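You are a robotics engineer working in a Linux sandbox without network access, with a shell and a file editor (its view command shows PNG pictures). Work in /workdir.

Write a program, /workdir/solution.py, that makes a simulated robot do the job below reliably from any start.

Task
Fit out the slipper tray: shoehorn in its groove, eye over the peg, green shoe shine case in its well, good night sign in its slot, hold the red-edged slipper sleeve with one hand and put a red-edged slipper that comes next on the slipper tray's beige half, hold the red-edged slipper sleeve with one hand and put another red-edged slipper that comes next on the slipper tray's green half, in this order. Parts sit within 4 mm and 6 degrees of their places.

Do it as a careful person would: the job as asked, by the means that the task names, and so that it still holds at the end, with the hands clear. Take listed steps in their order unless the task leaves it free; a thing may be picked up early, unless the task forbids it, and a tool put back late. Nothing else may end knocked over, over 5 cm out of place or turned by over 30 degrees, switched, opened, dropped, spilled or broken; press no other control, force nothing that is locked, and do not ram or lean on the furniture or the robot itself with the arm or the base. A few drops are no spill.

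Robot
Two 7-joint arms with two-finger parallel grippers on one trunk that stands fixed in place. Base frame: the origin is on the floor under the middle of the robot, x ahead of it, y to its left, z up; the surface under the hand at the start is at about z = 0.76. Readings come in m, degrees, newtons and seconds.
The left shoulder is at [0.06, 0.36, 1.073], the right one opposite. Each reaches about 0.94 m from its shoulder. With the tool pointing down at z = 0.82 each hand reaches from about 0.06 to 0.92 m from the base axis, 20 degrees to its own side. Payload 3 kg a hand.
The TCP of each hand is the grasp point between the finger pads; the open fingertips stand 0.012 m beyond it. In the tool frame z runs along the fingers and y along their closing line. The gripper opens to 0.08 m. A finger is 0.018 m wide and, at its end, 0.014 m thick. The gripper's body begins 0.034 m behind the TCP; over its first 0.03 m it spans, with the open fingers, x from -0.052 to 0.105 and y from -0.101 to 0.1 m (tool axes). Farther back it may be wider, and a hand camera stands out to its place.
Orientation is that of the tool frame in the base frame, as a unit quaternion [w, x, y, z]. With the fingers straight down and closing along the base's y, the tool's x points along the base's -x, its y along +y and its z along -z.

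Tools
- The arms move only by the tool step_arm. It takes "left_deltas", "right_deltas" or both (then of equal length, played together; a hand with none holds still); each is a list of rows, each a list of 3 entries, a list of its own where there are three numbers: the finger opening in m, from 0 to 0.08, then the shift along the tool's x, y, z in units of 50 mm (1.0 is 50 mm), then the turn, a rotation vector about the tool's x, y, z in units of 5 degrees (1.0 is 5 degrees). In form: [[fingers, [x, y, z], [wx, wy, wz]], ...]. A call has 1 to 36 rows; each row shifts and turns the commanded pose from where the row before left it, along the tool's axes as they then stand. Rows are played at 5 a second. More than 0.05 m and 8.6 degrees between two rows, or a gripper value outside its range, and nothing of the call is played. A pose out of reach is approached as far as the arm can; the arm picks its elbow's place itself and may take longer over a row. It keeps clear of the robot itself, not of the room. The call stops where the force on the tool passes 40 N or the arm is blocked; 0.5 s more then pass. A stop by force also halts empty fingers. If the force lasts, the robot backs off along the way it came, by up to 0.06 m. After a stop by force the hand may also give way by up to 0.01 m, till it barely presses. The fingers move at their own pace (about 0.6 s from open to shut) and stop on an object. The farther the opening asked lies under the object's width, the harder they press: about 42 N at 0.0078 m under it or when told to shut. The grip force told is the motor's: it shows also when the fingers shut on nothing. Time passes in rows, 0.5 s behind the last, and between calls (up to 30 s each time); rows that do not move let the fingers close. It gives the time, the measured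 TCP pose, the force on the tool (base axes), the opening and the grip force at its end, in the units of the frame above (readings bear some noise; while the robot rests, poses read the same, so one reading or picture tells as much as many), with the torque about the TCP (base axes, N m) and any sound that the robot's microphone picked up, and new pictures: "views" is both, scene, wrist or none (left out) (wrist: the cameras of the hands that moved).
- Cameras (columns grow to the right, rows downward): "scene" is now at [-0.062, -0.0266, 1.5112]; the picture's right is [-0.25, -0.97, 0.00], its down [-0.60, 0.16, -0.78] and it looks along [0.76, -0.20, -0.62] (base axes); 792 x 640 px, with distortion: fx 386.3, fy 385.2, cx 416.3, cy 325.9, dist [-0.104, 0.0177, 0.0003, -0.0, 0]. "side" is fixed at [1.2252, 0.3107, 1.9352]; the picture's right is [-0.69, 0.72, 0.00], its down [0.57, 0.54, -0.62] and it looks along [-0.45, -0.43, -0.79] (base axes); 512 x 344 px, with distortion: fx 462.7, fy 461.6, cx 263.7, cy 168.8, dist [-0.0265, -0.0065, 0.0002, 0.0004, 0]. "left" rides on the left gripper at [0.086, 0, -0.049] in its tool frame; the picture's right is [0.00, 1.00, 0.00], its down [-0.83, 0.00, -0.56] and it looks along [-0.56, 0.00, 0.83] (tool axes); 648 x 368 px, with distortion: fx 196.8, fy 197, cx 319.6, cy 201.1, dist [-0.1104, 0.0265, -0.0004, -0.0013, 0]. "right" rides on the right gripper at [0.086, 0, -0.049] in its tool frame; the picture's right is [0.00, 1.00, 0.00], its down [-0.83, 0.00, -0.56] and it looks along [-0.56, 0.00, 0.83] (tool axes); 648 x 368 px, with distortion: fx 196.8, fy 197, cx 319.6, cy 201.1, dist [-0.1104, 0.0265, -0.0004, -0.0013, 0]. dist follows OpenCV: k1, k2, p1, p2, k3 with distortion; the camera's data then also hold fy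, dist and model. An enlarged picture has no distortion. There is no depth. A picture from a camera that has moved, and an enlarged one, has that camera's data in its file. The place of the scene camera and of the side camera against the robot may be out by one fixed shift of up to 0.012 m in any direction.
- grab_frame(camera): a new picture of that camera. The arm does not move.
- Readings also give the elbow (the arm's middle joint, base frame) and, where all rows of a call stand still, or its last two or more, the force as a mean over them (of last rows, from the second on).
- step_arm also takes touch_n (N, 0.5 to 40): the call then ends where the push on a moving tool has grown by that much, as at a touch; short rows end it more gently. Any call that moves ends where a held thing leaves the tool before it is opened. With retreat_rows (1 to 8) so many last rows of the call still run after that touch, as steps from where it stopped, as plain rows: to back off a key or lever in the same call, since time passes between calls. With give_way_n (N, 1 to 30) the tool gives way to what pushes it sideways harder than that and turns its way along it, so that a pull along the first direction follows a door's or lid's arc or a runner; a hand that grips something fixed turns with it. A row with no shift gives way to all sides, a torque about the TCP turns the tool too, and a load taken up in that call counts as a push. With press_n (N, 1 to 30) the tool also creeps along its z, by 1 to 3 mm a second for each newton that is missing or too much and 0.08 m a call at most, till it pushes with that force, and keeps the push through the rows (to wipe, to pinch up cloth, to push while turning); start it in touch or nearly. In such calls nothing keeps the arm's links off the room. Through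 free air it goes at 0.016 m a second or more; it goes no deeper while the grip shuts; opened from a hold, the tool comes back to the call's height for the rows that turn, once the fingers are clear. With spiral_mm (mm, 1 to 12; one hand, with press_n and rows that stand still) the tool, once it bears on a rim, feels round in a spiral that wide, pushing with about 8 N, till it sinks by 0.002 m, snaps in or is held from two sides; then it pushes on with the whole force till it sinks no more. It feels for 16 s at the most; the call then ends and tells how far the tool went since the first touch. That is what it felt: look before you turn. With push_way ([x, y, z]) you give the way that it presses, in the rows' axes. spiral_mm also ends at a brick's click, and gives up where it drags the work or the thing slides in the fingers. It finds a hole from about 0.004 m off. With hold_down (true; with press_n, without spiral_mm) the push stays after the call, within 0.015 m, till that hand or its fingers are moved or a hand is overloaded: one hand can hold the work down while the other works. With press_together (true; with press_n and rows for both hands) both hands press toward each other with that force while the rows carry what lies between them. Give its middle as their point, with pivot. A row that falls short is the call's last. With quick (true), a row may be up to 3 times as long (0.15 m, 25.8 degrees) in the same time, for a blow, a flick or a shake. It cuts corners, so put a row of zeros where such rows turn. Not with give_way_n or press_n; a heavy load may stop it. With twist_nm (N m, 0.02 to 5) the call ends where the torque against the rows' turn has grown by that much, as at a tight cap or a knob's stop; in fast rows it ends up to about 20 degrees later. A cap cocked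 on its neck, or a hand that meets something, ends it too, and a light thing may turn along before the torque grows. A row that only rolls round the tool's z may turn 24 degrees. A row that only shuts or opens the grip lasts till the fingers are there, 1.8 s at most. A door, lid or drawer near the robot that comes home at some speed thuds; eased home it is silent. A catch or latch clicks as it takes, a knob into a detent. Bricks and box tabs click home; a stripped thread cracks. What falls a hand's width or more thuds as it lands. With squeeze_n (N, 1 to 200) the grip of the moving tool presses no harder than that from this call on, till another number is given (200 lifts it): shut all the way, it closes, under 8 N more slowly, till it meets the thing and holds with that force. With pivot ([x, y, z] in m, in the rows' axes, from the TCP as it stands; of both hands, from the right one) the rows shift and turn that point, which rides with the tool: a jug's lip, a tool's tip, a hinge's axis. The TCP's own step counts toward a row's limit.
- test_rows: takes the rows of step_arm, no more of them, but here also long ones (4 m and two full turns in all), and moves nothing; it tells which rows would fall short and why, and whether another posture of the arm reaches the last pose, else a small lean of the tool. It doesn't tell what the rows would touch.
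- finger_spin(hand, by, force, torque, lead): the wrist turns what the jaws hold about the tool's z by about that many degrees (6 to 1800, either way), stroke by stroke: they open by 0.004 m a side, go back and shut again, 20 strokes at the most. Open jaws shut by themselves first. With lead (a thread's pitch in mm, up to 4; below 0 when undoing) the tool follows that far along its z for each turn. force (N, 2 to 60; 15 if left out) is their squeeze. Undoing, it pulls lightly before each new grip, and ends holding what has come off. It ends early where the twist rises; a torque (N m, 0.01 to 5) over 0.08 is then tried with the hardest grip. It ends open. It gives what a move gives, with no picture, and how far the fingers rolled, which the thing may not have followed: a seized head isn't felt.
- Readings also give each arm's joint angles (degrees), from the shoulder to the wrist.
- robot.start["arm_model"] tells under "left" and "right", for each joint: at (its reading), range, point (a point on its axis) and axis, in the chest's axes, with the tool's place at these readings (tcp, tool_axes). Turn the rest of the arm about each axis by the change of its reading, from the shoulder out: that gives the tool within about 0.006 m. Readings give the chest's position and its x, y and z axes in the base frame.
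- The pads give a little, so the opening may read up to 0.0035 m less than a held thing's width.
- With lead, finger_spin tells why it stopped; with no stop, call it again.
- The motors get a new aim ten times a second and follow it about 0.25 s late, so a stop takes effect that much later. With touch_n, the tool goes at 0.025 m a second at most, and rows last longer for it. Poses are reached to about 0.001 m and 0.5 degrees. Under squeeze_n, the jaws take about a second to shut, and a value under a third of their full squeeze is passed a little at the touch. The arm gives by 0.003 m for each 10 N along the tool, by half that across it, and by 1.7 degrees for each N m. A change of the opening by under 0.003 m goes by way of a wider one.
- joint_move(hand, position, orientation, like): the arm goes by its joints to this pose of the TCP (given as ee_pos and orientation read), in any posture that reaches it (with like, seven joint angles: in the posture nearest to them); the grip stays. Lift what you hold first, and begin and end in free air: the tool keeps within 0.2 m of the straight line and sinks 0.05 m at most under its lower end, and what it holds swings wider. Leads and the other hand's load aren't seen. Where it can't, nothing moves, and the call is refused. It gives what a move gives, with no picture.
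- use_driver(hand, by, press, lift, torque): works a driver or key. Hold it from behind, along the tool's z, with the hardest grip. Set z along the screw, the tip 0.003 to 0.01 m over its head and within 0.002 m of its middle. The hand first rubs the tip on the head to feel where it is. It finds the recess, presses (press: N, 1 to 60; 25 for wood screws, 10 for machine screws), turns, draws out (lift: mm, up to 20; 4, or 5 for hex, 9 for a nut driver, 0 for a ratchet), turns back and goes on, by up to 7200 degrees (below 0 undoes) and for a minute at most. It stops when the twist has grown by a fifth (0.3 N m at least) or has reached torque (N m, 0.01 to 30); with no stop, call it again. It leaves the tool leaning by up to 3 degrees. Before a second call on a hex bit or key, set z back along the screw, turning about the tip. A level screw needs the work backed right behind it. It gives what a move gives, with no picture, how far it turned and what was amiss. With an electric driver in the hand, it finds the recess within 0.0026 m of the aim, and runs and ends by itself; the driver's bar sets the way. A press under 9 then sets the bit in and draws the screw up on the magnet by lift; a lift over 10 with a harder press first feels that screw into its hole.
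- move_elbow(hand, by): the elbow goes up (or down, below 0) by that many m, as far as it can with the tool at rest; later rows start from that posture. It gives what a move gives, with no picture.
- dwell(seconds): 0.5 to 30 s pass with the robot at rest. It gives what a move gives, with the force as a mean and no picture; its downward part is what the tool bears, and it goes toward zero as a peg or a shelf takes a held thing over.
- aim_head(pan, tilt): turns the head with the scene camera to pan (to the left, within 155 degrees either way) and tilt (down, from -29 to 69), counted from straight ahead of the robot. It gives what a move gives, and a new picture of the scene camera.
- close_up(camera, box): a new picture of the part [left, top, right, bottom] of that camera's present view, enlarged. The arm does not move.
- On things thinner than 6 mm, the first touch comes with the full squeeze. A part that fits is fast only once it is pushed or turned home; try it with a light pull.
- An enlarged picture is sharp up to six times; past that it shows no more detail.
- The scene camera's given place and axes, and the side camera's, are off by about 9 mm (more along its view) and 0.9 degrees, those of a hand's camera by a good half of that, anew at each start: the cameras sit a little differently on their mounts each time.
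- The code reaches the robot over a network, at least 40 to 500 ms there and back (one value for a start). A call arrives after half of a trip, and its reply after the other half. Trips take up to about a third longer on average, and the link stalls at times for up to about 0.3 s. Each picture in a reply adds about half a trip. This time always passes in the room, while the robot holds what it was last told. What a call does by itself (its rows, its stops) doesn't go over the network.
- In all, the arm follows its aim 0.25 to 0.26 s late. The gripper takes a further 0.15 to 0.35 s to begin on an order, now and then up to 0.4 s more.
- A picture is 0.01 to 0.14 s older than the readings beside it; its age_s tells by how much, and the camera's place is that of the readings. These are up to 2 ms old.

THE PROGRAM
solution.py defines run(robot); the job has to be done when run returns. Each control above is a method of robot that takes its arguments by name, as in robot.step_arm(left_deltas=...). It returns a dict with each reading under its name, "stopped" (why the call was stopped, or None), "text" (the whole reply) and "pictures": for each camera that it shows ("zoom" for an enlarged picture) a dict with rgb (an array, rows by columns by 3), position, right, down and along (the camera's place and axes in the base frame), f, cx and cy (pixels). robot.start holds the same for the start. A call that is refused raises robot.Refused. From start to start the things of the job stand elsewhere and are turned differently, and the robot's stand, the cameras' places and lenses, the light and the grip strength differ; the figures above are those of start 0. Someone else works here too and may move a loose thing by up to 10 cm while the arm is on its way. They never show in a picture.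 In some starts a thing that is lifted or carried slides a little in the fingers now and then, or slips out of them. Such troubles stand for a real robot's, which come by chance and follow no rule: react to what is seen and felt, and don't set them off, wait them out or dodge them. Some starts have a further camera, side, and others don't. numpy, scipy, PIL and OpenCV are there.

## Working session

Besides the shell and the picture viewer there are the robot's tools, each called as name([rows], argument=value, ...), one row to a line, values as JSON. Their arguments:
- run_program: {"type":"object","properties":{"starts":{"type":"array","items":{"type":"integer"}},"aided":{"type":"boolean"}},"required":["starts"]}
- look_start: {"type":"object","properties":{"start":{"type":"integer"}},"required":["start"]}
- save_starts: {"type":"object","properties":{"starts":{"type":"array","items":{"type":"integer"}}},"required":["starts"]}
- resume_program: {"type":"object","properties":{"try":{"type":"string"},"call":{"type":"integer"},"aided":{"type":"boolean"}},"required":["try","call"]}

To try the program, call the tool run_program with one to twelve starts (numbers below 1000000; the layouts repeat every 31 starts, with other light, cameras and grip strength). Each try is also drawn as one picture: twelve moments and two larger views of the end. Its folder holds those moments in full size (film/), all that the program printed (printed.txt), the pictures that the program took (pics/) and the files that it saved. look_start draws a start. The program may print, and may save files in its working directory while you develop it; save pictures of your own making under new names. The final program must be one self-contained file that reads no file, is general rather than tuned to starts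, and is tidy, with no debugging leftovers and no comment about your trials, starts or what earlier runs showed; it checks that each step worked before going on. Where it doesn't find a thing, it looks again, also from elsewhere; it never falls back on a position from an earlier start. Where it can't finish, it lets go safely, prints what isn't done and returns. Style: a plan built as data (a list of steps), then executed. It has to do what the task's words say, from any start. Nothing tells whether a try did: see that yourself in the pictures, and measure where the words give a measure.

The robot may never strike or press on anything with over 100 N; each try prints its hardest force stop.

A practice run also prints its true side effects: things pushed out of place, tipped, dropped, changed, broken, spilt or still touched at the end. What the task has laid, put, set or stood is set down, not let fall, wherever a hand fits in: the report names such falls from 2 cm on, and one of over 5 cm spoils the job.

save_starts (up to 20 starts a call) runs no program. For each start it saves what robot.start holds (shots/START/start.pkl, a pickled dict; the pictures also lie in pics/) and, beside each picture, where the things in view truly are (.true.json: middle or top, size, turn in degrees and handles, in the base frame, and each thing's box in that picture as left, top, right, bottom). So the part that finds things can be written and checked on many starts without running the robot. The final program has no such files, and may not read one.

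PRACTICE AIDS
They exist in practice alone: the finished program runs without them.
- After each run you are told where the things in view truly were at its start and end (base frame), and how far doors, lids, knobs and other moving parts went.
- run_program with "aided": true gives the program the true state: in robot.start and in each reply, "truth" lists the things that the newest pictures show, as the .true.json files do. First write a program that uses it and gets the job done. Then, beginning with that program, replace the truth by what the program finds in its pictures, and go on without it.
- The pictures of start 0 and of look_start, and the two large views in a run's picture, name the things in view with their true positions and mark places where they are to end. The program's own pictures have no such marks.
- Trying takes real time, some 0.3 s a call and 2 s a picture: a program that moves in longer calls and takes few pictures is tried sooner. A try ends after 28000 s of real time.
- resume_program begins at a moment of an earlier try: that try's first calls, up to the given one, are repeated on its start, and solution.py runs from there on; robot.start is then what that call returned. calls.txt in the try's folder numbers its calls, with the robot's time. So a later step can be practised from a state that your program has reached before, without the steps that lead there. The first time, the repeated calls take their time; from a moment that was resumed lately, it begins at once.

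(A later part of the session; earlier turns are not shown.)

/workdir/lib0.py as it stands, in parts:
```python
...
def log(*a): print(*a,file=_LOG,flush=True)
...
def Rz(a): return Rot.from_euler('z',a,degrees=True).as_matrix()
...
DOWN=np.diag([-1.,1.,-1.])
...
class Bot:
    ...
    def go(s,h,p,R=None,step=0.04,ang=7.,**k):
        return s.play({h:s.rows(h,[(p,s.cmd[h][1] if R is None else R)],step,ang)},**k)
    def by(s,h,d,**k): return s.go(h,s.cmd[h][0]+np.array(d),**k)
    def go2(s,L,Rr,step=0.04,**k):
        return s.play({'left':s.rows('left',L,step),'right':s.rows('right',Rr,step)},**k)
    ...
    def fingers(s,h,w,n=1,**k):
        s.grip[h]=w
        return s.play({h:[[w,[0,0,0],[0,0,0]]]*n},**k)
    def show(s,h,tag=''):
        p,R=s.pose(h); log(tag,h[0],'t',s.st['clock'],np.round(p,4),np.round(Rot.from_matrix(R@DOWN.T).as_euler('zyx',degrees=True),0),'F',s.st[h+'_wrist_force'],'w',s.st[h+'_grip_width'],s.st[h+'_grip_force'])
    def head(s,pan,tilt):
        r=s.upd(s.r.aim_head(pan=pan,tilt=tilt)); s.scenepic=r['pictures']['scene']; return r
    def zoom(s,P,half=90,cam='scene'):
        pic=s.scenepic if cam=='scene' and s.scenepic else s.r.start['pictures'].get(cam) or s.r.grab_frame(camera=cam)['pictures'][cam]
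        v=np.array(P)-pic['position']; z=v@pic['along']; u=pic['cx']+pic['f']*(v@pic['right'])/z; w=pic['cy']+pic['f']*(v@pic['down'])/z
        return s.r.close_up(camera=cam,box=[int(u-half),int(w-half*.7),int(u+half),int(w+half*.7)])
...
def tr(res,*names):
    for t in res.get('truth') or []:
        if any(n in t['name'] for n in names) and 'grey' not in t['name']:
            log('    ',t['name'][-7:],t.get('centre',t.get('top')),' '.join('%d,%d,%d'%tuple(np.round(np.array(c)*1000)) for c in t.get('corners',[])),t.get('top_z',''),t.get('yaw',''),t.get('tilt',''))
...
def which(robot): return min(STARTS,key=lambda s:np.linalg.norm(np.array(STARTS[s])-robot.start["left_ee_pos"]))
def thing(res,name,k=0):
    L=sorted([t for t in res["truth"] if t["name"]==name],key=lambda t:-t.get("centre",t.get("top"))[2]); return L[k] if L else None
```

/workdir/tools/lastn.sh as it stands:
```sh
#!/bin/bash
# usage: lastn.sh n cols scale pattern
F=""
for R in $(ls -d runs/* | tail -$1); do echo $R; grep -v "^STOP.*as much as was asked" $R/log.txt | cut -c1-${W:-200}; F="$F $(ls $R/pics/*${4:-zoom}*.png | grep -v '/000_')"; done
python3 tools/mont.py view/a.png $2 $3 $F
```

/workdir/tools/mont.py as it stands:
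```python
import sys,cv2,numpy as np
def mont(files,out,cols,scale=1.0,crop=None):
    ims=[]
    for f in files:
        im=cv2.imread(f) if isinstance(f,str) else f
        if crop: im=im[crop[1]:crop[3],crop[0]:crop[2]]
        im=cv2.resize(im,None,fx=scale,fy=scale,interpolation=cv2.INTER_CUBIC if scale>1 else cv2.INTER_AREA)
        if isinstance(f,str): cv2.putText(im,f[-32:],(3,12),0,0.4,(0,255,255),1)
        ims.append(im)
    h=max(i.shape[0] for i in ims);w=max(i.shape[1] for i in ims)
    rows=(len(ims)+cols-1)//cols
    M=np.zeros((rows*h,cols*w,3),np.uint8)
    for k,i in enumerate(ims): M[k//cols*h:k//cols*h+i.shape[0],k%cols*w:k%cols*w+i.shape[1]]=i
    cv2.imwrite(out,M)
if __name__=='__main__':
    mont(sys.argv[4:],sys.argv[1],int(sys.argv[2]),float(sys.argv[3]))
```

```bash
cd /workdir; tools/lastn.sh 6 4 0.55
```

```text
runs/008_start0
((0.535, 0.294), -45, 0.0, 4)
press l t 9.3 [0.5347 0.2135 0.7733] [-45.  -0.  -0.] F [-1.0, 0.2, 3.4] w 0.0 32.2
      sleeve [0.586, 0.076, 0.772] 650,-78,782 659,231,776 518,231,764 516,-75,778 0.798  
shut l t 12.0 [0.5352 0.2131 0.7732] [-45.  -0.  -0.] F [-1.0, 2.2, 10.6] w 0.0 32.7
      sleeve [0.585, 0.076, 0.772] 651,-79,781 659,231,777 518,230,761 515,-76,774 0.795  
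lift l t 14.3 [0.5336 0.2129 0.7979] [-45.  -0.  -0.] F [-0.5, -0.8, -0.5] w 0.0 32.9
      sleeve [0.588, 0.075, 0.769] 658,-80,766 662,232,766 518,231,763 513,-77,760 0.786  
lift l t 17.0 [0.5342 0.2136 0.8477] [-45.  -0.  -0.] F [-0.3, 0.4, 0.1] w 0.0 32.5
      sleeve [0.588, 0.075, 0.769] 659,-80,763 662,232,764 518,231,764 513,-77,760 0.786  
runs/008_start1
((0.59, 0.312), 0, 0.0, 4)
press l t 9.1 [0.5923 0.3312 0.7864] [-0.  0. -0.] F [-1.1, 0.9, 3.2] w 0.0001 20.7
      sleeve [0.59, 0.174, 0.771] 661,20,764 663,332,761 517,332,761 516,20,765 0.79  
      sleeve [0.774, -0.559, 0.769] 856,-713,761 839,-401,760 693,-409,760 710,-721,761 0.784  
shut l t 11.9 [0.5928 0.3315 0.7849] [-0. -0. -0.] F [-2.1, 2.1, 10.1] w 0.0001 20.0
      sleeve [0.589, 0.175, 0.777] 653,20,781 663,331,762 518,332,762 522,22,783 0.816  
      sleeve [0.774, -0.559, 0.769] 856,-713,761 839,-401,760 693,-409,760 710,-721,761 0.784  
lift l t 14.6 [0.5908 0.3322 0.8084] [-0. -0. -0.] F [-0.6, 1.5, -0.6] w 0.0001 20.4
      sleeve [0.589, 0.174, 0.769] 662,20,760 662,332,761 517,332,761 516,20,761 0.783  
      sleeve [0.774, -0.559, 0.769] 856,-713,761 839,-401,760 693,-409,760 710,-721,761 0.784  
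lift l t 17.6 [0.5909 0.3308 0.8592] [-0. -0. -0.] F [-0.9, 0.5, 0.8] w 0.0001 20.1
      sleeve [0.589, 0.174, 0.769] 662,20,760 662,332,761 517,332,761 516,20,761 0.783  
      sleeve [0.774, -0.559, 0.769] 856,-713,761 839,-401,760 693,-409,760 710,-721,761 0.784  
runs/008_start2
((0.53, 0.14), 0, 0.06, 6)
press l t 6.8 [0.529  0.109  0.7832] [ 0. -0.  0.] F [-0.6, 0.3, 6.5] w 0.0604 0.5
      sleeve [0.59, 0.125, 0.773] 664,-28,771 662,282,774 518,283,760 519,-30,762 0.8  
shut l t 13.5 [0.53   0.1087 0.7734] [-0. -0. -0.] F [0.3, -0.1, 5.9] w 0.0018 3.9
      sleeve [0.584, 0.118, 0.77] 658,-31,772 639,276,785 501,261,763 516,-25,764 0.798  
lift l t 14.9 [0.5282 0.1083 0.7998] [-0. -0. -0.] F [-0.6, 0.3, -0.1] w 0.0018 4.4
      sleeve [0.581, 0.117, 0.779] 650,-33,761 640,277,768 497,260,780 509,-23,781 0.803  
lift l t 16.8 [0.529  0.1101 0.849 ] [-0. -0. -0.] F [0.0, -0.1, 0.4] w 0.0018 4.1
      sleeve [0.576, 0.115, 0.805] 617,-39,760 630,270,761 512,264,842 504,-19,849 0.85  
runs/008_start3
((0.59, 0.25), -90, 0.06, 6)
press l t 8.5 [0.5911 0.3196 0.7903] [-90.  -0.  -0.] F [1.1, 0.7, 4.8] w 0.0599 0.0
      sleeve [0.59, 0.224, 0.769] 663,70,760 663,382,760 517,382,760 517,70,761 0.783  
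      sleeve [0.774, -0.509, 0.769] 855,-664,761 839,-352,760 693,-359,760 710,-671,761 0.784  
shut l t 13.5 [0.591  0.3195 0.791 ] [-90.  -0.  -0.] F [-0.3, 0.8, 7.0] w 0.0016 23.7
      sleeve [0.591, 0.226, 0.777] 661,78,779 649,370,795 534,375,792 524,75,779 0.816  
      sleeve [0.774, -0.509, 0.769] 855,-664,761 839,-352,760 693,-359,760 710,-671,761 0.784  
lift l t 15.1 [0.5902 0.3207 0.818 ] [-90.  -0.  -0.] F [-0.5, 0.3, -0.9] w 0.0016 22.8
      sleeve [0.59, 0.231, 0.788] 662,84,776 649,370,825 535,377,823 519,82,766 0.832  
      sleeve [0.774, -0.509, 0.769] 855,-664,761 839,-352,760 693,-359,760 710,-671,761 0.784  
lift l t 17.2 [0.59   0.3198 0.8681] [-90.  -0.  -0.] F [-0.3, 0.4, -0.6] w 0.0016 23.3
      sleeve [0.589, 0.236, 0.824] 645,90,785 649,363,885 535,369,885 529,93,780 0.885  
      sleeve [0.774, -0.509, 0.769] 855,-664,761 839,-352,760 693,-359,760 710,-671,761 0.784  
runs/008_start4
((0.518, 0.2), -90, 0.05, 6)
press l t 8.5 [0.5191 0.2699 0.7893] [-90.  -0.  -0.] F [-0.7, 0.9, 6.9] w 0.0499 0.0
      sleeve [0.591, 0.223, 0.769] 664,70,760 664,382,760 518,382,760 518,70,760 0.783  
      sleeve [0.774, -0.509, 0.769] 855,-664,761 839,-352,760 693,-359,760 710,-671,761 0.784  
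shut l t 11.5 [0.5189 0.2696 0.7863] [-90.  -0.   0.] F [-1.2, 0.5, 7.5] w 0.0015 32.4
      sleeve [0.575, 0.222, 0.771] 652,377,776 508,379,760 499,72,760 642,67,770 0.794  
      sleeve [0.774, -0.509, 0.769] 855,-664,761 839,-352,760 693,-359,760 710,-671,761 0.784  
lift l t 13.0 [0.5171 0.2699 0.8136] [-90.   0.   0.] F [-0.5, -0.7, 0.6] w 0.0015 32.8
      sleeve [0.571, 0.224, 0.775] 641,69,760 642,381,760 497,378,778 496,73,771 0.806  
      sleeve [0.774, -0.509, 0.769] 855,-664,761 839,-352,760 693,-359,760 710,-671,761 0.784  
lift l t 15.0 [0.517  0.2709 0.8631] [-90.   0.   0.] F [0.3, -0.5, -0.4] w 0.0015 33.4
      sleeve [0.561, 0.227, 0.8] 624,76,761 619,387,767 487,376,828 491,76,813 0.855  
      sleeve [0.774, -0.509, 0.769] 855,-664,761 839,-352,760 693,-359,760 710,-671,761 0.784  
runs/008_start5
((0.59, 0.018), -90, 0.06, 5)
press l t 9.2 [0.591  0.0871 0.7733] [-90.  -0.  -0.] F [0.7, 0.8, 5.5] w 0.0602 0.0
      sleeve [0.59, 0.223, 0.769] 662,71,769 663,381,765 517,381,764 519,70,765 0.786  
      sleeve [0.774, -0.509, 0.769] 855,-664,761 839,-352,760 693,-359,760 710,-671,761 0.784  
shut l t 16.0 [0.591  0.0869 0.7736] [-90.   0.  -0.] F [-0.4, 0.0, 3.4] w 0.002 5.6
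      sleeve [0.588, 0.22, 0.769] 632,70,769 655,374,770 519,371,783 548,69,771 0.788  
      sleeve [0.774, -0.509, 0.769] 855,-664,761 839,-352,760 693,-359,760 710,-671,761 0.784  
lift l t 17.6 [0.5911 0.0877 0.8025] [-90.   0.   0.] F [0.0, -0.2, -0.3] w 0.0019 5.6
      sleeve [0.589, 0.22, 0.782] 632,70,789 655,374,769 519,371,780 547,71,795 0.813  
      sleeve [0.774, -0.509, 0.769] 855,-664,761 839,-352,760 693,-359,760 710,-671,761 0.784  
lift l t 19.6 [0.5888 0.0874 0.8509] [-90.   0.   0.] F [0.4, 0.0, -0.5] w 0.0019 5.5
      sleeve [0.587, 0.216, 0.808] 653,365,770 518,364,781 547,71,847 630,69,841 0.858  
      sleeve [0.774, -0.509, 0.769] 855,-664,761 839,-352,760 693,-359,760 710,-671,761 0.784  
```

View /workdir/view/a.png

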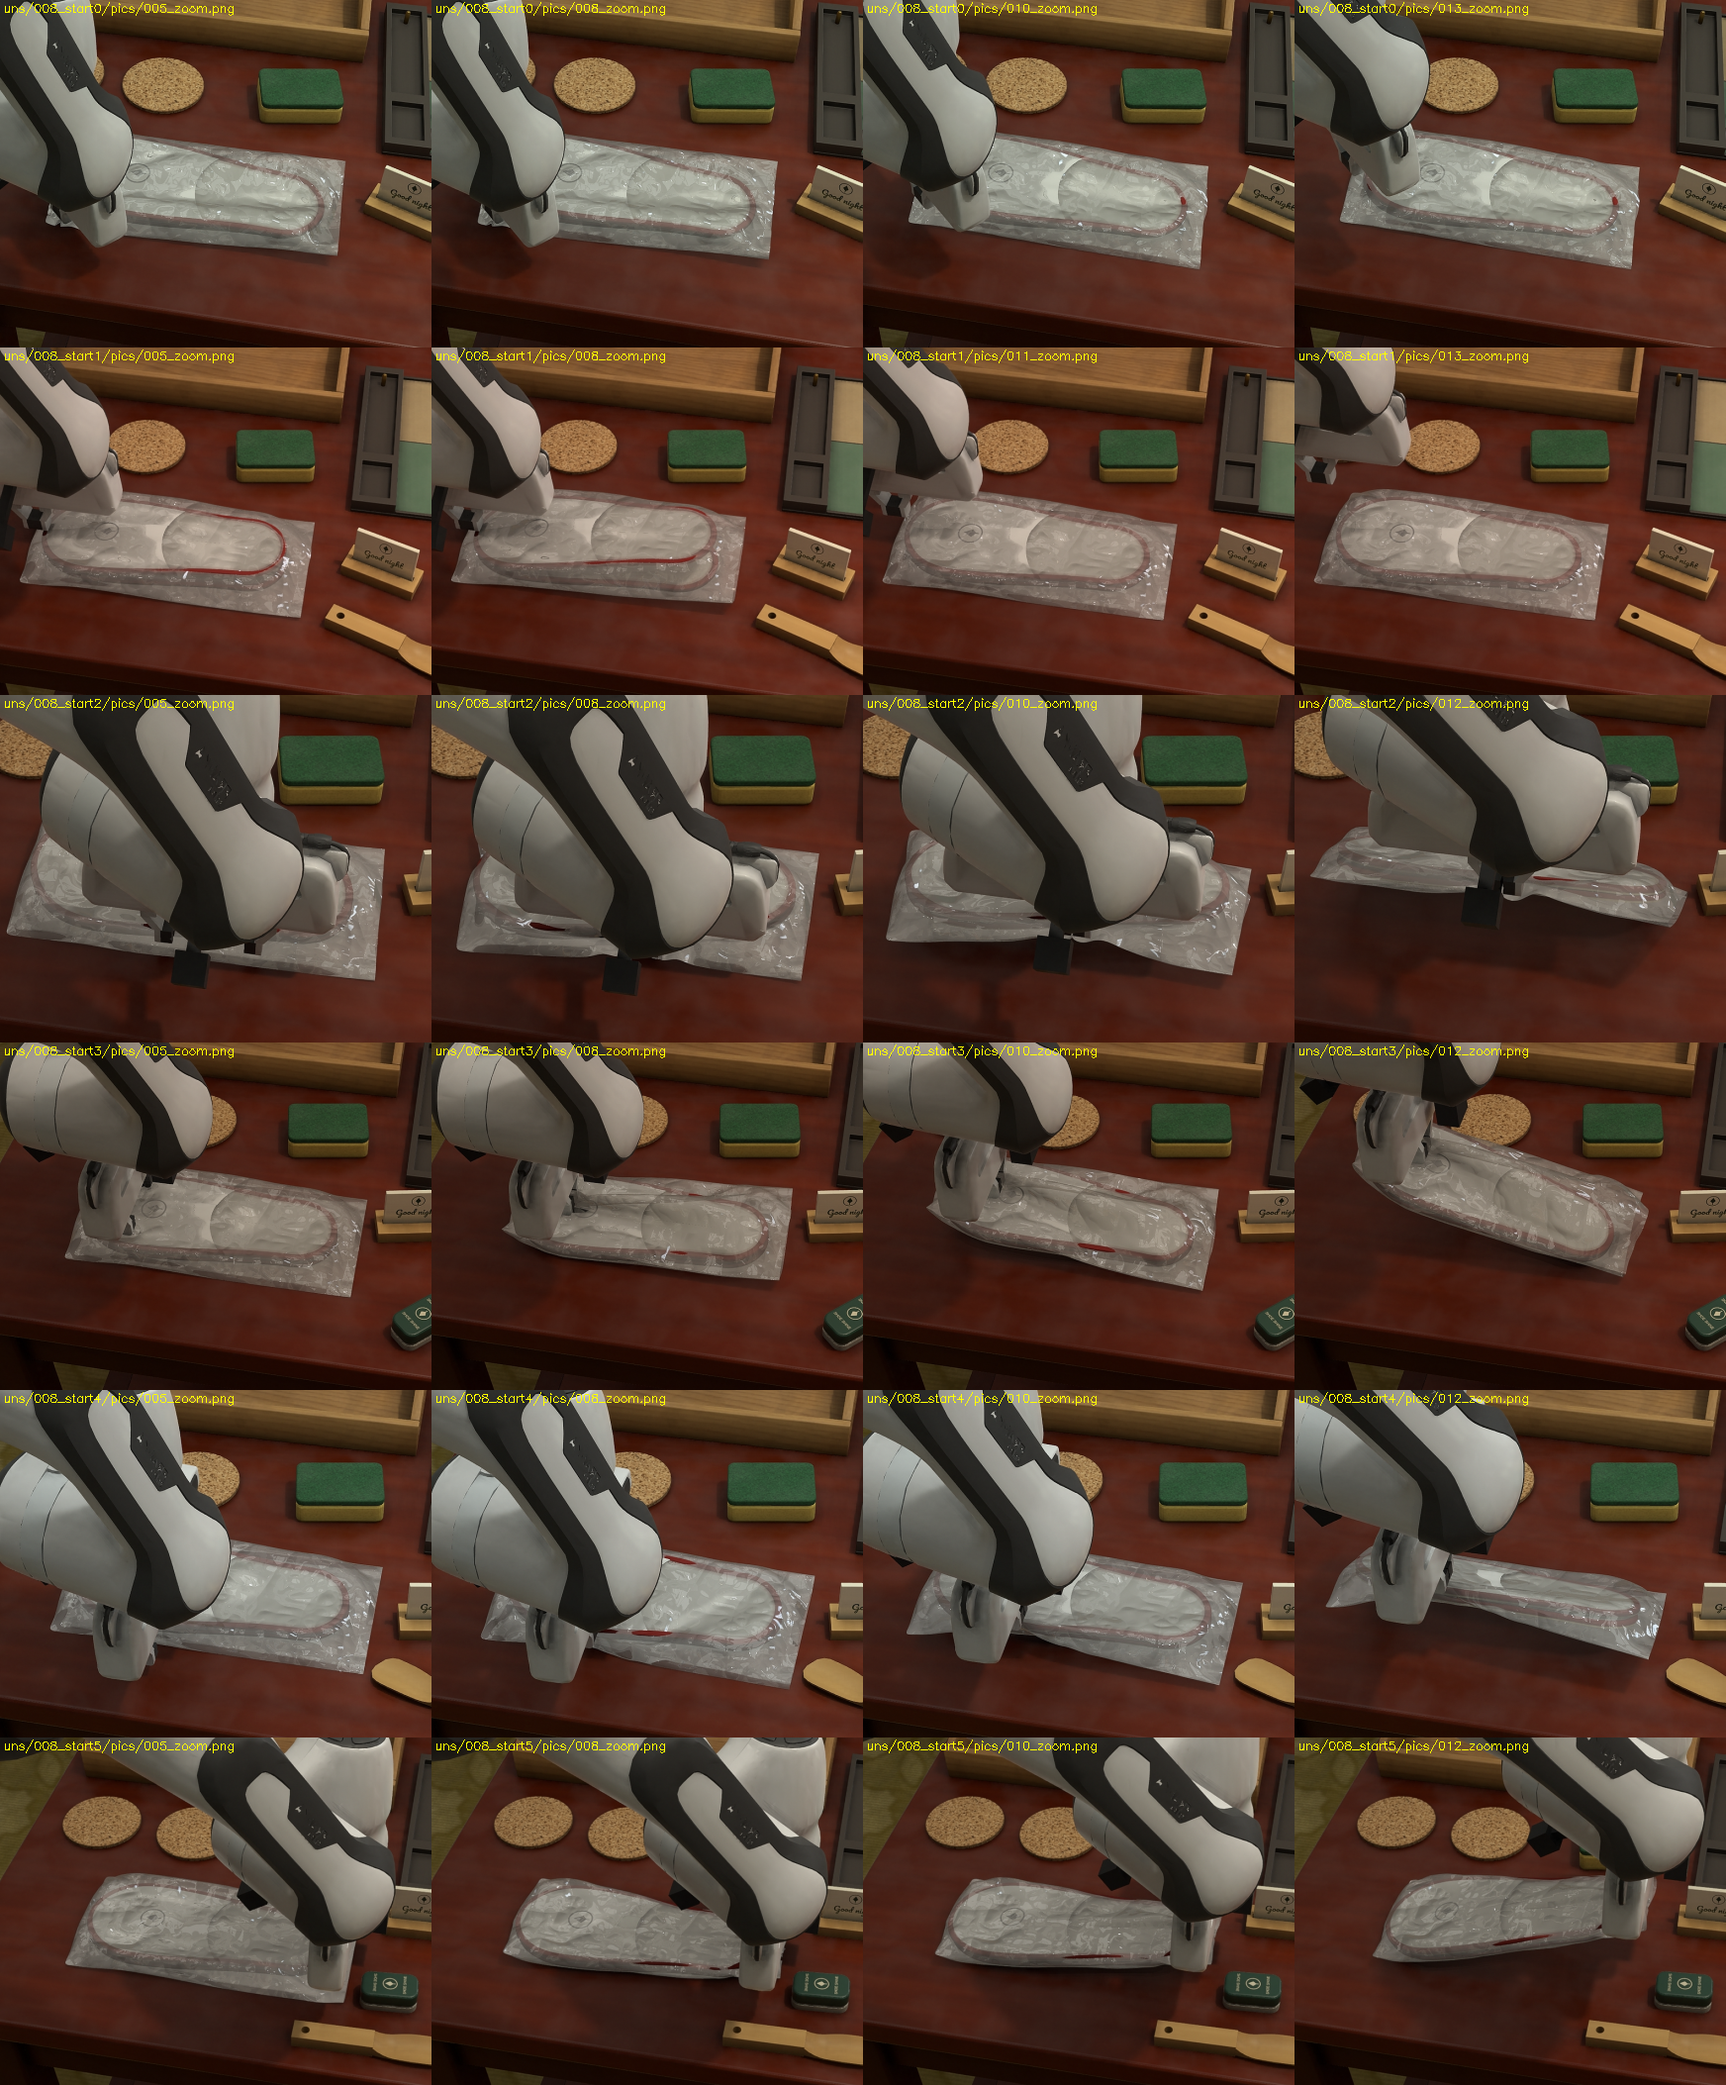

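```bash
cd /workdir; sed -i 's/if any(n in t\[.name.\] for n in names) and .grey. not in t\[.name.\]:/if any(n in t["name"] for n in names) and "grey" not in t["name"] and t["name"]!="slipper sleeve":/' lib0.py
cat > exp1.py <<'E'
def run(robot):
    b=Bot(robot); s=which(robot)
    y0=thing(robot.start,'red-edged slipper sleeve')['centre'][1]-0.154
    V={0:((0.59,0.28),-90,0.03,6),1:((0.59,0.28),-90,0.045,6),2:((0.59,0.31),0,0.05,8),3:((0.53,0.265),-90,0.05,6)}[s]
    (x,y),a,w,F=V; log(V)
    R=Rz(a)@DOWN; c=np.array([x,y0+y,0])
    b.grip['left']=w
    b.go2([(c+[0,0,0.9],R),(c+[0,0,0.805],R)],[((0.45,-0.45,1.05),DOWN)])
    b.head(10,48)
    def look(tag):
        r=b.zoom((0.59,y0+0.17,0.86),120); b.show('left',tag); tr(r,'red-edged')
    r=b.go('left',c+[0,0,0.768],touch_n=3); r=b.fingers('left',w,4,press_n=F)
    r=b.fingers('left',0.0,6,press_n=F)
    b.by('left',(0,0,0.08),step=0.015); look('lift')
    for d in (0.06,0.05,0.05):
        b.by('left',(0,0,d),step=0.015); b.fingers('left',0,4); look('lift')
E
cat lib0.py exp1.py > solution.py
```

```text
(no output)
```

run_program(starts=[0,1,2,3], aided=true)

```text
start 0: the program ran to its end; ended at 27 s after 16 calls; force stops 0; side effects: turndown sleeve is still touched; picture: runs/009_start0/film.png
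truly, at the start (base frame, m): shoehorn middle [0.48, -0.258, 0.768], turned -5.0 degrees; shoe shine case middle [0.607, -0.334, 0.773], turned 150.0 degrees; good night sign middle [0.598, -0.147, 0.792], turned -112.0 degrees; red-edged slipper middle [0.59, 0.096, 0.773]; red-edged slipper sleeve middle [0.59, 0.074, 0.769]; slipper tray's beige half top [0.89, -0.324, 0.765], turned -90.0 degrees; red-edged slipper middle [0.59, 0.095, 0.764]; slipper tray's green half top [0.759, -0.324, 0.765], turned -90.0 degrees; coaster middle [0.76, 0.145, 0.763], turned -90.0 degrees; sign holder middle [0.598, -0.147, 0.767], turned -112.0 degrees; coaster middle [0.76, 0.27, 0.763], turned -90.0 degrees; sponge middle [0.755, -0.02, 0.776]
truly, at the end (base frame, m): shoehorn middle [0.48, -0.258, 0.768], turned -5.0 degrees; shoe shine case middle [0.607, -0.334, 0.773], turned 150.0 degrees; good night sign middle [0.598, -0.147, 0.792], turned -112.0 degrees; red-edged slipper middle [0.588, 0.172, 0.897]; red-edged slipper sleeve middle [0.587, 0.16, 0.903]; slipper tray's beige half top [0.89, -0.324, 0.765], turned -90.0 degrees; red-edged slipper middle [0.589, 0.18, 0.892]; slipper tray's green half top [0.759, -0.324, 0.765], turned -90.0 degrees; coaster middle [0.76, 0.145, 0.763], turned -90.0 degrees; coaster middle [0.76, 0.27, 0.763], turned -90.0 degrees; sponge middle [0.755, -0.02, 0.776]; sign holder middle [0.598, -0.147, 0.767], turned -112.0 degrees

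start 1: the program ran to its end; ended at 30 s after 16 calls; force stops 0; side effects: turndown sleeve is still touched; picture: runs/009_start1/film.png
truly, at the start (base frame, m): shoehorn middle [0.496, -0.08, 0.768], turned -20.0 degrees; shoe shine case middle [0.633, -0.253, 0.773], turned 14.0 degrees; good night sign middle [0.594, -0.062, 0.792], turned -109.0 degrees; red-edged slipper middle [0.59, 0.195, 0.764]; red-edged slipper sleeve middle [0.59, 0.174, 0.769]; slipper tray's beige half top [0.89, -0.224, 0.765], turned -90.0 degrees; red-edged slipper middle [0.59, 0.196, 0.773]; slipper tray's green half top [0.759, -0.224, 0.765], turned -90.0 degrees; sponge middle [0.755, 0.08, 0.776]; coaster middle [0.76, 0.245, 0.763], turned -90.0 degrees; coaster middle [0.76, 0.37, 0.763], turned -90.0 degrees; sign holder middle [0.594, -0.062, 0.767], turned -109.0 degrees
truly, at the end (base frame, m): shoehorn middle [0.496, -0.08, 0.768], turned -20.0 degrees; shoe shine case middle [0.633, -0.253, 0.773], turned 14.0 degrees; good night sign middle [0.594, -0.062, 0.792], turned -109.0 degrees; red-edged slipper middle [0.587, 0.272, 0.913]; red-edged slipper sleeve middle [0.585, 0.248, 0.917]; slipper tray's beige half top [0.89, -0.224, 0.765], turned -90.0 degrees; red-edged slipper middle [0.586, 0.264, 0.919]; slipper tray's green half top [0.759, -0.224, 0.765], turned -90.0 degrees; coaster middle [0.76, 0.245, 0.763], turned -90.0 degrees; coaster middle [0.76, 0.37, 0.763], turned -90.0 degrees; sponge middle [0.755, 0.08, 0.776]; slipper sleeve middle [0.774, -0.559, 0.769]; sign holder middle [0.594, -0.062, 0.767], turned -109.0 degrees; grey-edged slipper middle [0.776, -0.58, 0.776]

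start 2: the program ran to its end; ended at 20 s after 16 calls; force stops 0; side effects: none; picture: runs/009_start2/film.png
truly, at the start (base frame, m): shoehorn middle [0.519, -0.161, 0.768], turned -175.0 degrees; shoe shine case middle [0.628, -0.274, 0.773], turned -114.0 degrees; good night sign middle [0.625, -0.091, 0.792], turned -75.0 degrees; red-edged slipper middle [0.59, 0.146, 0.773]; red-edged slipper sleeve middle [0.59, 0.124, 0.769]; slipper tray's beige half top [0.89, -0.274, 0.765], turned -90.0 degrees; red-edged slipper middle [0.59, 0.145, 0.764]; slipper tray's green half top [0.759, -0.274, 0.765], turned -90.0 degrees; sponge middle [0.755, 0.03, 0.776]; sign holder middle [0.625, -0.091, 0.767], turned -75.0 degrees; coaster middle [0.76, 0.195, 0.763], turned -90.0 degrees; coaster middle [0.76, 0.32, 0.763], turned -90.0 degrees
truly, at the end (base frame, m): shoehorn middle [0.519, -0.161, 0.768], turned -175.0 degrees; shoe shine case middle [0.628, -0.274, 0.773], turned -114.0 degrees; good night sign middle [0.625, -0.091, 0.792], turned -75.0 degrees; red-edged slipper middle [0.59, 0.17, 0.773]; red-edged slipper sleeve middle [0.59, 0.149, 0.769]; slipper tray's beige half top [0.89, -0.274, 0.765], turned -90.0 degrees; red-edged slipper middle [0.59, 0.17, 0.764]; slipper tray's green half top [0.759, -0.274, 0.765], turned -90.0 degrees; coaster middle [0.76, 0.32, 0.763], turned -90.0 degrees; coaster middle [0.76, 0.195, 0.763], turned -90.0 degrees; sponge middle [0.755, 0.03, 0.776]

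start 3: the program ran to its end; ended at 26 s after 16 calls; force stops 0; side effects: turndown sleeve is still touched; picture: runs/009_start3/film.png
truly, at the start (base frame, m): shoehorn middle [0.506, -0.134, 0.768], turned 156.0 degrees; shoe shine case middle [0.489, -0.005, 0.773], turned 44.0 degrees; good night sign middle [0.625, 0.014, 0.792], turned -78.0 degrees; red-edged slipper middle [0.59, 0.245, 0.764]; red-edged slipper sleeve middle [0.59, 0.224, 0.769]; slipper tray's beige half top [0.89, -0.174, 0.765], turned -90.0 degrees; red-edged slipper middle [0.59, 0.246, 0.773]; slipper tray's green half top [0.759, -0.174, 0.765], turned -90.0 degrees; slipper tray middle [0.834, -0.15, 0.775], turned -90.0 degrees; sign holder middle [0.625, 0.014, 0.767], turned -78.0 degrees; sponge middle [0.755, 0.13, 0.776]; slipper sleeve middle [0.774, -0.509, 0.769]; coaster middle [0.76, 0.295, 0.763], turned -90.0 degrees; grey-edged slipper middle [0.776, -0.53, 0.776]; grey-edged slipper middle [0.774, -0.531, 0.764]; coaster middle [0.76, 0.42, 0.763], turned -90.0 degrees
truly, at the end (base frame, m): shoehorn middle [0.506, -0.134, 0.768], turned 156.0 degrees; shoe shine case middle [0.489, -0.005, 0.773], turned 44.0 degrees; good night sign middle [0.625, 0.014, 0.792], turned -78.0 degrees; red-edged slipper middle [0.532, 0.303, 0.882]; red-edged slipper sleeve middle [0.54, 0.298, 0.901]; slipper tray's beige half top [0.89, -0.174, 0.765], turned -90.0 degrees; red-edged slipper middle [0.542, 0.3, 0.885]; slipper tray's green half top [0.759, -0.174, 0.765], turned -90.0 degrees; coaster middle [0.76, 0.295, 0.763], turned -90.0 degrees; coaster middle [0.76, 0.42, 0.763], turned -90.0 degrees; sponge middle [0.755, 0.13,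 0.776]; sign holder middle [0.625, 0.014, 0.767], turned -78.0 degrees; slipper sleeve middle [0.774, -0.509, 0.769]; grey-edged slipper middle [0.776, -0.53, 0.776]; grey-edged slipper middle [0.774, -0.531, 0.764]
```

```bash
cd /workdir; tools/lastn.sh 4 4 0.55
```

```text
runs/009_start0
((0.59, 0.28), -90, 0.03, 6)
lift l t 14.2 [0.5908 0.2001 0.8672] [-90.  -0.  -0.] F [0.1, 0.7, -0.9] w 0.0013 41.5
     slipper [0.591, 0.091, 0.8] 624,-41,771 630,199,824 551,199,825 558,-41,771 0.828  
      sleeve [0.592, 0.078, 0.809] 647,-73,787 654,231,833 525,226,842 538,-73,789 0.864  
     slipper [0.591, 0.092, 0.791] 624,-40,765 630,200,817 551,200,816 558,-41,764 0.821  
lift l t 18.2 [0.5906 0.1999 0.9269] [-90.  -0.  -0.] F [-0.6, 0.9, -0.4] w 0.0013 41.7
     slipper [0.591, 0.109, 0.83] 623,-14,773 630,210,873 552,210,873 558,-14,773 0.884  
      sleeve [0.591, 0.097, 0.84] 645,-44,783 651,240,898 527,234,905 533,-44,782 0.923  
     slipper [0.591, 0.111, 0.821] 623,-12,767 630,213,866 552,213,865 557,-12,767 0.877  
lift l t 22.3 [0.5901 0.1994 0.9772] [-90.  -0.  -0.] F [0.5, 0.1, -0.7] w 0.0013 41.9
     slipper [0.589, 0.136, 0.861] 625,34,780 629,224,928 551,225,928 551,36,780 0.942  
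      sleeve [0.589, 0.122, 0.869] 640,0,779 651,241,963 528,234,967 529,3,778 0.973  
     slipper [0.589, 0.141, 0.854] 625,38,775 629,228,921 551,229,921 551,39,774 0.936  
lift l t 26.3 [0.5901 0.1993 1.027 ] [-90.  -0.  -0.] F [0.8, 0.3, 0.2] w 0.0013 41.8
     slipper [0.588, 0.172, 0.897] 645,208,975 539,221,973 542,121,793 625,111,795 1.011  
      sleeve [0.587, 0.16, 0.903] 615,77,775 651,234,1031 532,236,1031 547,41,804 1.031  
     slipper [0.589, 0.18, 0.892] 646,217,970 540,228,969 542,128,790 620,114,779 1.006  
runs/009_start1
((0.59, 0.28), -90, 0.045, 6)
lift l t 15.3 [0.5888 0.3001 0.8672] [-90.   0.   0.] F [-0.2, -0.3, -0.2] w 0.0018 17.1
     slipper [0.589, 0.204, 0.797] 623,73,766 629,311,828 549,311,826 557,73,765 0.832  
      sleeve [0.59, 0.183, 0.815] 641,33,789 647,328,856 530,323,857 541,33,788 0.874  
     slipper [0.589, 0.202, 0.806] 623,72,772 628,310,836 549,309,834 557,72,771 0.84  
lift l t 19.8 [0.5896 0.2995 0.9283] [-90.   0.   0.] F [-0.3, -1.0, 0.0] w 0.0018 17.2
     slipper [0.589, 0.227, 0.835] 624,113,773 629,323,889 550,325,887 554,110,768 0.901  
      sleeve [0.588, 0.202, 0.848] 631,65,783 647,328,924 533,324,925 534,68,782 0.933  
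     slipper [0.588, 0.223, 0.843] 624,110,779 628,320,896 550,321,895 550,111,778 0.908  
lift l t 24.2 [0.5893 0.3002 0.9762] [-90.   0.   0.] F [-0.3, 0.1, -0.1] w 0.0018 17.1
     slipper [0.587, 0.253, 0.869] 630,328,949 544,326,943 545,166,776 619,161,777 0.964  
      sleeve [0.585, 0.227, 0.876] 643,321,973 547,334,956 548,91,807 615,114,776 0.985  
     slipper [0.586, 0.248, 0.876] 629,323,955 543,320,949 545,161,781 619,156,782 0.97  
lift l t 28.6 [0.5899 0.3004 1.0276] [-90.   0.   0.] F [0.4, -0.6, -1.2] w 0.0018 17.0
     slipper [0.587, 0.271, 0.913] 644,311,990 545,329,1000 545,209,802 618,201,803 1.025  
      sleeve [0.585, 0.248, 0.917] 576,119,829 642,318,1008 539,326,997 560,117,832 1.041  
     slipper [0.587, 0.264, 0.919] 638,311,1007 545,322,1005 544,203,807 617,193,808 1.03  
runs/009_start2
((0.59, 0.31), 0, 0.05, 8)
lift l t 10.9 [0.5902 0.2802 0.8643] [-0. -0. -0.] F [0.5, -0.3, 0.2] w 0.0 25.2
     slipper [0.59, 0.17, 0.773] 622,35,772 630,281,776 551,282,774 556,36,770 0.78  
      sleeve [0.59, 0.149, 0.769] 662,-6,760 664,307,760 518,308,760 516,-5,760 0.783  
     slipper [0.59, 0.17, 0.764] 622,35,763 631,281,765 551,281,765 556,35,763 0.77  
lift l t 14.0 [0.5922 0.28   0.9251] [-0. -0. -0.] F [-0.4, -0.2, 1.0] w 0.0 25.0
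     slipper [0.59, 0.17, 0.773] 622,35,772 630,281,776 551,282,774 556,36,770 0.78  
      sleeve [0.59, 0.149, 0.769] 662,-6,760 664,307,760 518,308,760 516,-5,760 0.783  
     slipper [0.59, 0.17, 0.764] 622,35,763 631,281,765 551,281,765 556,35,763 0.77  
lift l t 16.8 [0.5924 0.279  0.9744] [-0. -0. -0.] F [0.3, 0.3, 0.9] w 0.0 24.9
     slipper [0.59, 0.17, 0.773] 622,35,772 630,281,776 551,282,774 556,36,770 0.78  
      sleeve [0.59, 0.149, 0.769] 662,-6,760 664,307,760 518,308,760 516,-5,760 0.783  
     slipper [0.59, 0.17, 0.764] 622,35,763 631,281,765 551,281,765 556,35,763 0.77  
lift l t 19.6 [0.5908 0.2798 1.026 ] [-0. -0. -0.] F [1.1, 0.7, 0.8] w 0.0 24.8
     slipper [0.59, 0.17, 0.773] 622,35,772 630,281,776 551,282,774 556,36,770 0.78  
      sleeve [0.59, 0.149, 0.769] 662,-6,760 664,307,760 518,308,760 516,-5,760 0.783  
     slipper [0.59, 0.17, 0.764] 622,35,763 631,281,765 551,281,765 556,35,763 0.77  
runs/009_start3
((0.53, 0.265), -90, 0.05, 6)
lift l t 16.6 [0.5305 0.3353 0.8667] [-90.  -0.  -0.] F [-0.1, 0.8, 0.1] w 0.0021 4.3
     slipper [0.565, 0.252, 0.789] 603,121,765 592,366,778 530,368,812 545,115,796 0.823  
      sleeve [0.567, 0.232, 0.803] 642,89,761 612,394,786 508,376,849 518,75,821 0.861  
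     slipper [0.57, 0.252, 0.797] 608,121,770 595,366,785 532,365,821 551,114,803 0.832  
lift l t 19.7 [0.531  0.3341 0.9273] [-90.  -0.  -0.] F [0.8, -0.9, 0.1] w 0.0021 3.5
     slipper [0.548, 0.265, 0.824] 573,125,779 560,382,826 520,377,873 544,127,811 0.889  
      sleeve [0.559, 0.246, 0.838] 612,98,821 581,409,836 499,368,898 547,84,841 0.921  
     slipper [0.558, 0.264, 0.828] 587,126,778 564,382,833 532,382,870 559,126,812 0.895  
lift l t 22.7 [0.5292 0.3352 0.977 ] [-90.  -0.  -0.] F [0.8, 0.7, -0.2] w 0.0021 4.5
     slipper [0.536, 0.286, 0.856] 547,155,785 545,400,886 525,398,917 533,155,810 0.945  
      sleeve [0.547, 0.268, 0.866] 598,128,818 573,421,900 497,368,959 541,112,835 0.977  
     slipper [0.545, 0.283, 0.86] 561,156,783 549,396,894 530,392,926 547,155,808 0.952  
lift l t 25.7 [0.5307 0.3355 1.027 ] [-90.  -0.  -0.] F [-0.3, 0.4, 0.0] w 0.0021 4.2
     slipper [0.532, 0.303, 0.882] 548,196,788 527,407,938 523,406,938 539,190,809 0.99  
      sleeve [0.54, 0.298, 0.901] 572,161,826 570,429,968 518,408,973 531,155,834 1.031  
     slipper [0.542, 0.3, 0.885] 560,198,786 534,400,934 530,400,945 552,191,808 0.995  
```

View /workdir/view/a.png

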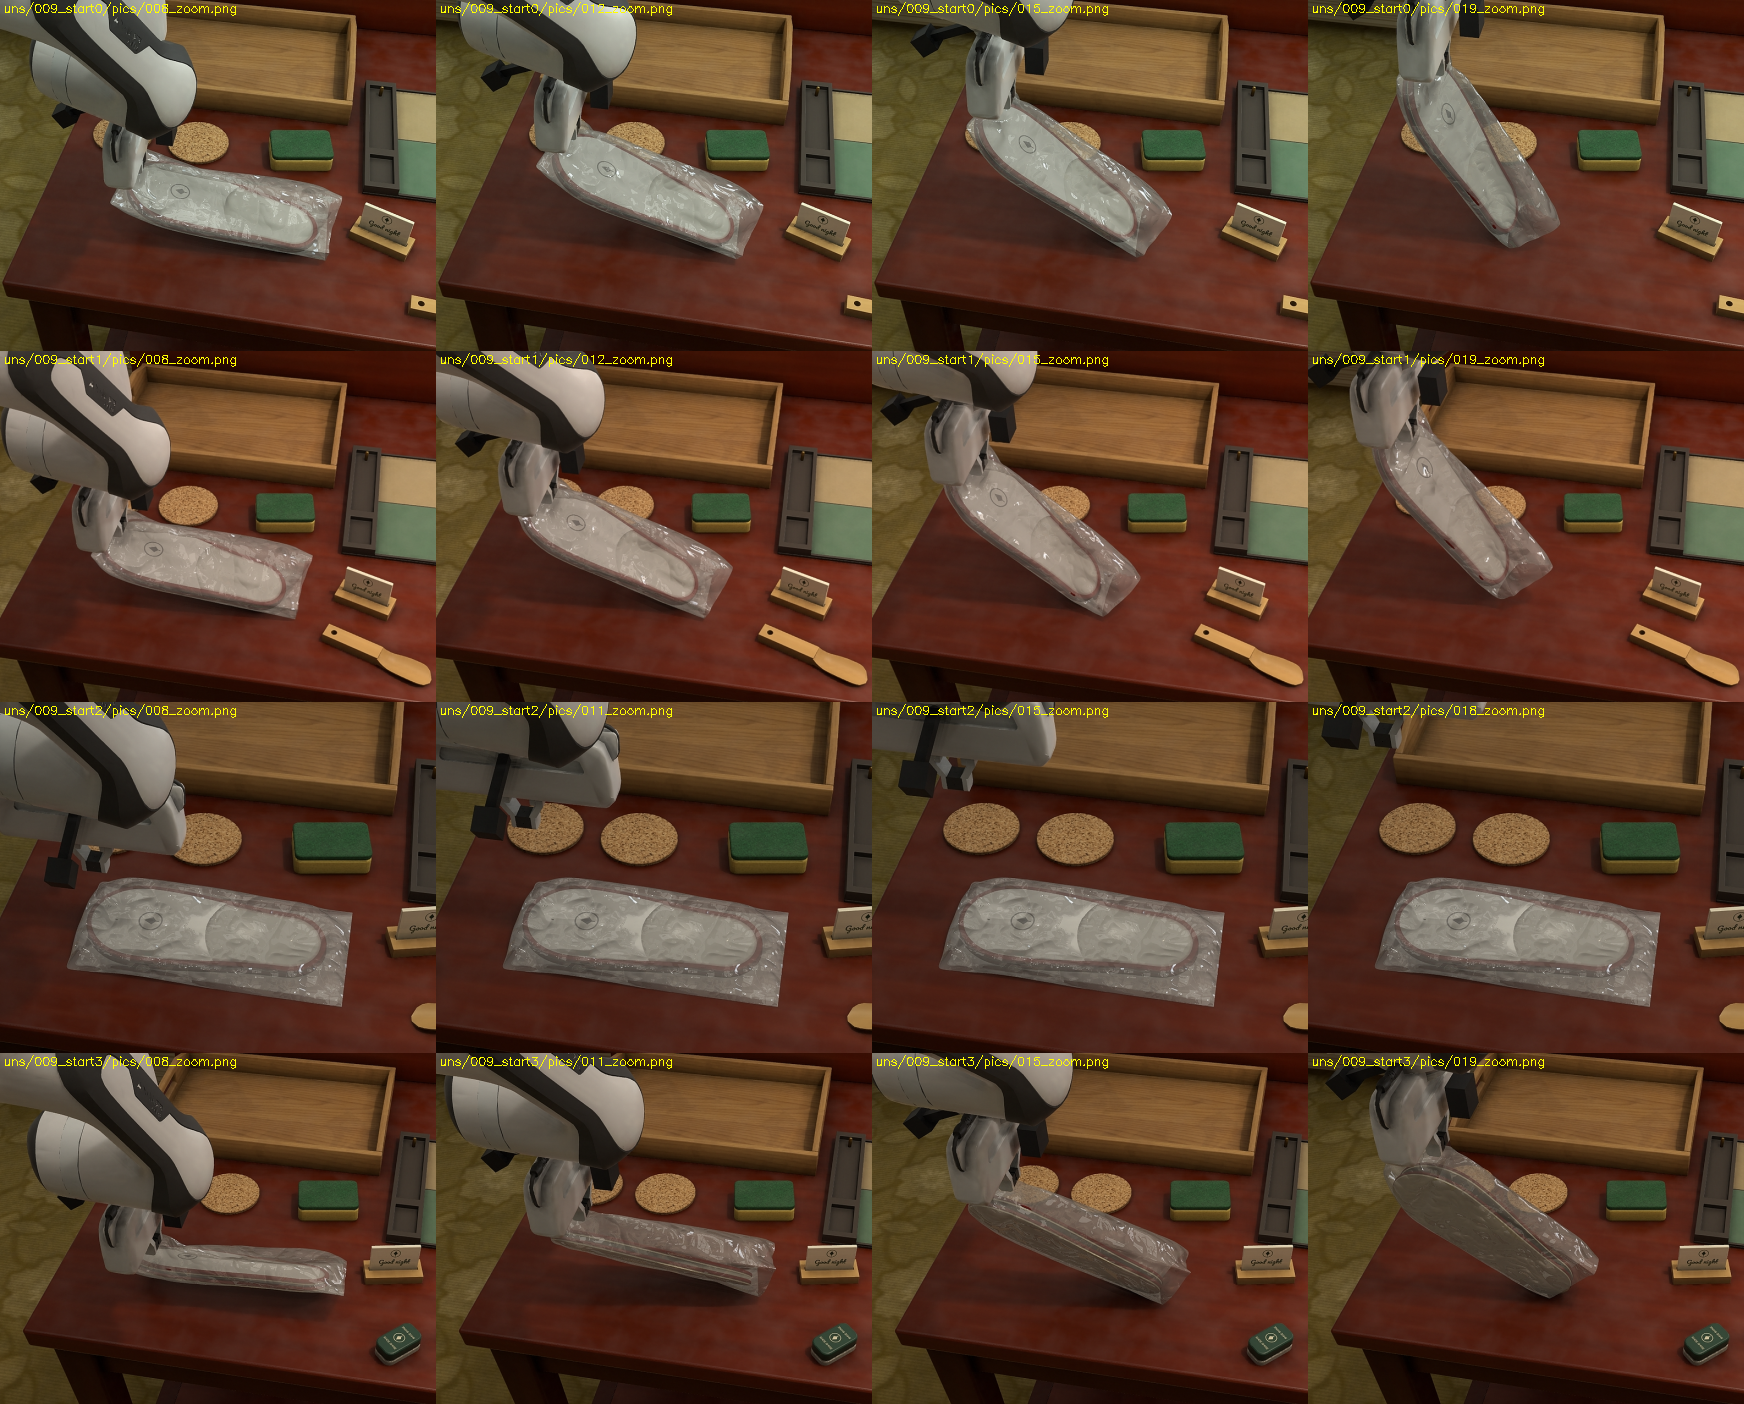

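```bash
cd /workdir; cat > tools/geo.py <<'E'
import numpy as np,cv2,pickle,json
from scipy.spatial.transform import Rotation as Rot
from scipy.optimize import least_squares
from scipy.ndimage import map_coordinates
def load(png):
    d=json.load(open(png[:-4]+'.json')); d['rgb']=cv2.imread(png)[...,::-1].copy(); return d
def proj(pic,P,cal=np.zeros(6)):
    A=np.array([pic['right'],pic['down'],pic['along']],float); U,_,V=np.linalg.svd(A); A=U@V
    X=((np.asarray(P)-pic['position'])@A.T-cal[:3])@Rot.from_rotvec(cal[3:]).as_matrix()
    z=np.maximum(X[...,2],1e-3); x=X[...,0]/z;y=X[...,1]/z
    if 'dist' in pic:
        k1,k2,p1,p2,k3=pic['dist']; r2=x*x+y*y; g=1+k1*r2+k2*r2**2+k3*r2**3
        x,y=x*g+2*p1*x*y+p2*(r2+2*x*x),y*g+p1*(r2+2*y*y)+2*p2*x*y
    return np.stack([pic['f']*x+pic['cx'],pic.get('fy',pic['f'])*y+pic['cy']],-1)
def samp(img,uv): return map_coordinates(img,[uv[...,1],uv[...,0]],order=1,cval=np.nan)
def ortho(pic,cal,x0,x1,y0,y1,z,res):
    X,Y=np.meshgrid(np.arange(x1,x0,-res),np.arange(y1,y0,-res),indexing='ij')
    uv=proj(pic,np.stack([X,Y,np.full_like(X,z)],-1),cal).astype(np.float32)
    return cv2.remap(pic['rgb'],uv[...,0],uv[...,1],cv2.INTER_CUBIC)
E
cat > tools/cal1.py <<'E'
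import sys; sys.path.insert(0,'tools')
from geo import *
import glob
pics=[load(f) for f in sorted(glob.glob('runs/005_start18/pics/*.png'))[9:]]
th=np.linspace(0,2*np.pi,48,endpoint=False); D=np.stack([np.cos(th),np.sin(th),0*th],-1)
p=np.r_[np.zeros(6),0.759,-0.274,0.89,-0.274,0.765,0.0255,0,0]
for it,w in enumerate([0.007,0.005,0.004,0.003,0.003]):
    obs=[]
    for pic in pics:
        g=pic['rgb'].astype(float).mean(2)
        for k in (0,1):
            C=np.array([p[6+2*k],p[7+2*k],p[10]]); rs=p[11]+np.linspace(-w,w,41)
            uv=proj(pic,C+D[:,None]*rs[None,:,None],p[:6]); off=p[12:14]; v=samp(g,uv)
            for i in range(48):
                if np.isnan(v[i]).any(): continue
                b=v[i]-max(v[i,0],v[i,-1]); 
                if b.max()<15 or abs(v[i,0]-v[i,-1])>0.3*b.max(): continue
                b=np.clip(b-0.3*b.max(),0,None); q=(uv[i]*b[:,None]).sum(0)/b.sum()
                obs.append((pic,k,i,q))
    def res(p):
        out=[]
        for pic in pics:
            o=[a for a in obs if a[0] is pic]
            if not o: continue
            k=np.array([a[1] for a in o]);i=np.array([a[2] for a in o]);q=np.array([a[3] for a in o])
            C=np.stack([p[6+2*k],p[7+2*k],np.full(len(k),p[10])],-1); P=C+D[i]*p[11]
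            u=proj(pic,P,p[:6]); t=proj(pic,P+1e-4*np.cross([0,0,1],D[i]),p[:6])-u; t/=np.linalg.norm(t,axis=1)[:,None]
            e=u-q+(p[12:14] if 'dist' not in pic else 0)
            out.append((e[:,0]*t[:,1]-e[:,1]*t[:,0])*197/pic['f'])
        return np.concatenate(out)
    r=least_squares(res,p,loss='soft_l1',f_scale=0.2,x_scale='jac'); p=r.x
    print(len(obs),np.median(abs(r.fun)),np.round(p[:3]*1e3,2),np.round(np.degrees(p[3:6]),2),np.round(p[6:],5))
np.save('view/cal18.npy',p[:6])
E
python3 tools/cal1.py
```

```text
152 0.5923338916640182 [  4.9  -15.26  10.69] [-0.76  0.05 -1.  ] [ 0.76165 -0.27509  0.89406 -0.27267  0.75172  0.02236  0.48873  0.34162]
408 0.0715310924082398 [ 3.68 -4.05 -0.51] [0.47 0.24 0.08] [ 0.76012 -0.275    0.89213 -0.27491  0.76704  0.02391  0.32963  0.25979]
764 0.06716537592164226 [ 3.72 -4.69  0.13] [0.43 0.22 0.07] [ 0.76014 -0.27506  0.8921  -0.27503  0.76616  0.02398  0.32661  0.2687 ]
764 0.06785913562108178 [ 3.72 -4.71  0.15] [0.43 0.22 0.07] [ 0.76014 -0.27506  0.89211 -0.27502  0.76613  0.02398  0.32719  0.27561]
766 0.06719307721222137 [ 3.72 -4.71  0.15] [0.43 0.22 0.07] [ 0.76014 -0.27506  0.89211 -0.27502  0.76613  0.02398  0.32658  0.27463]
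```

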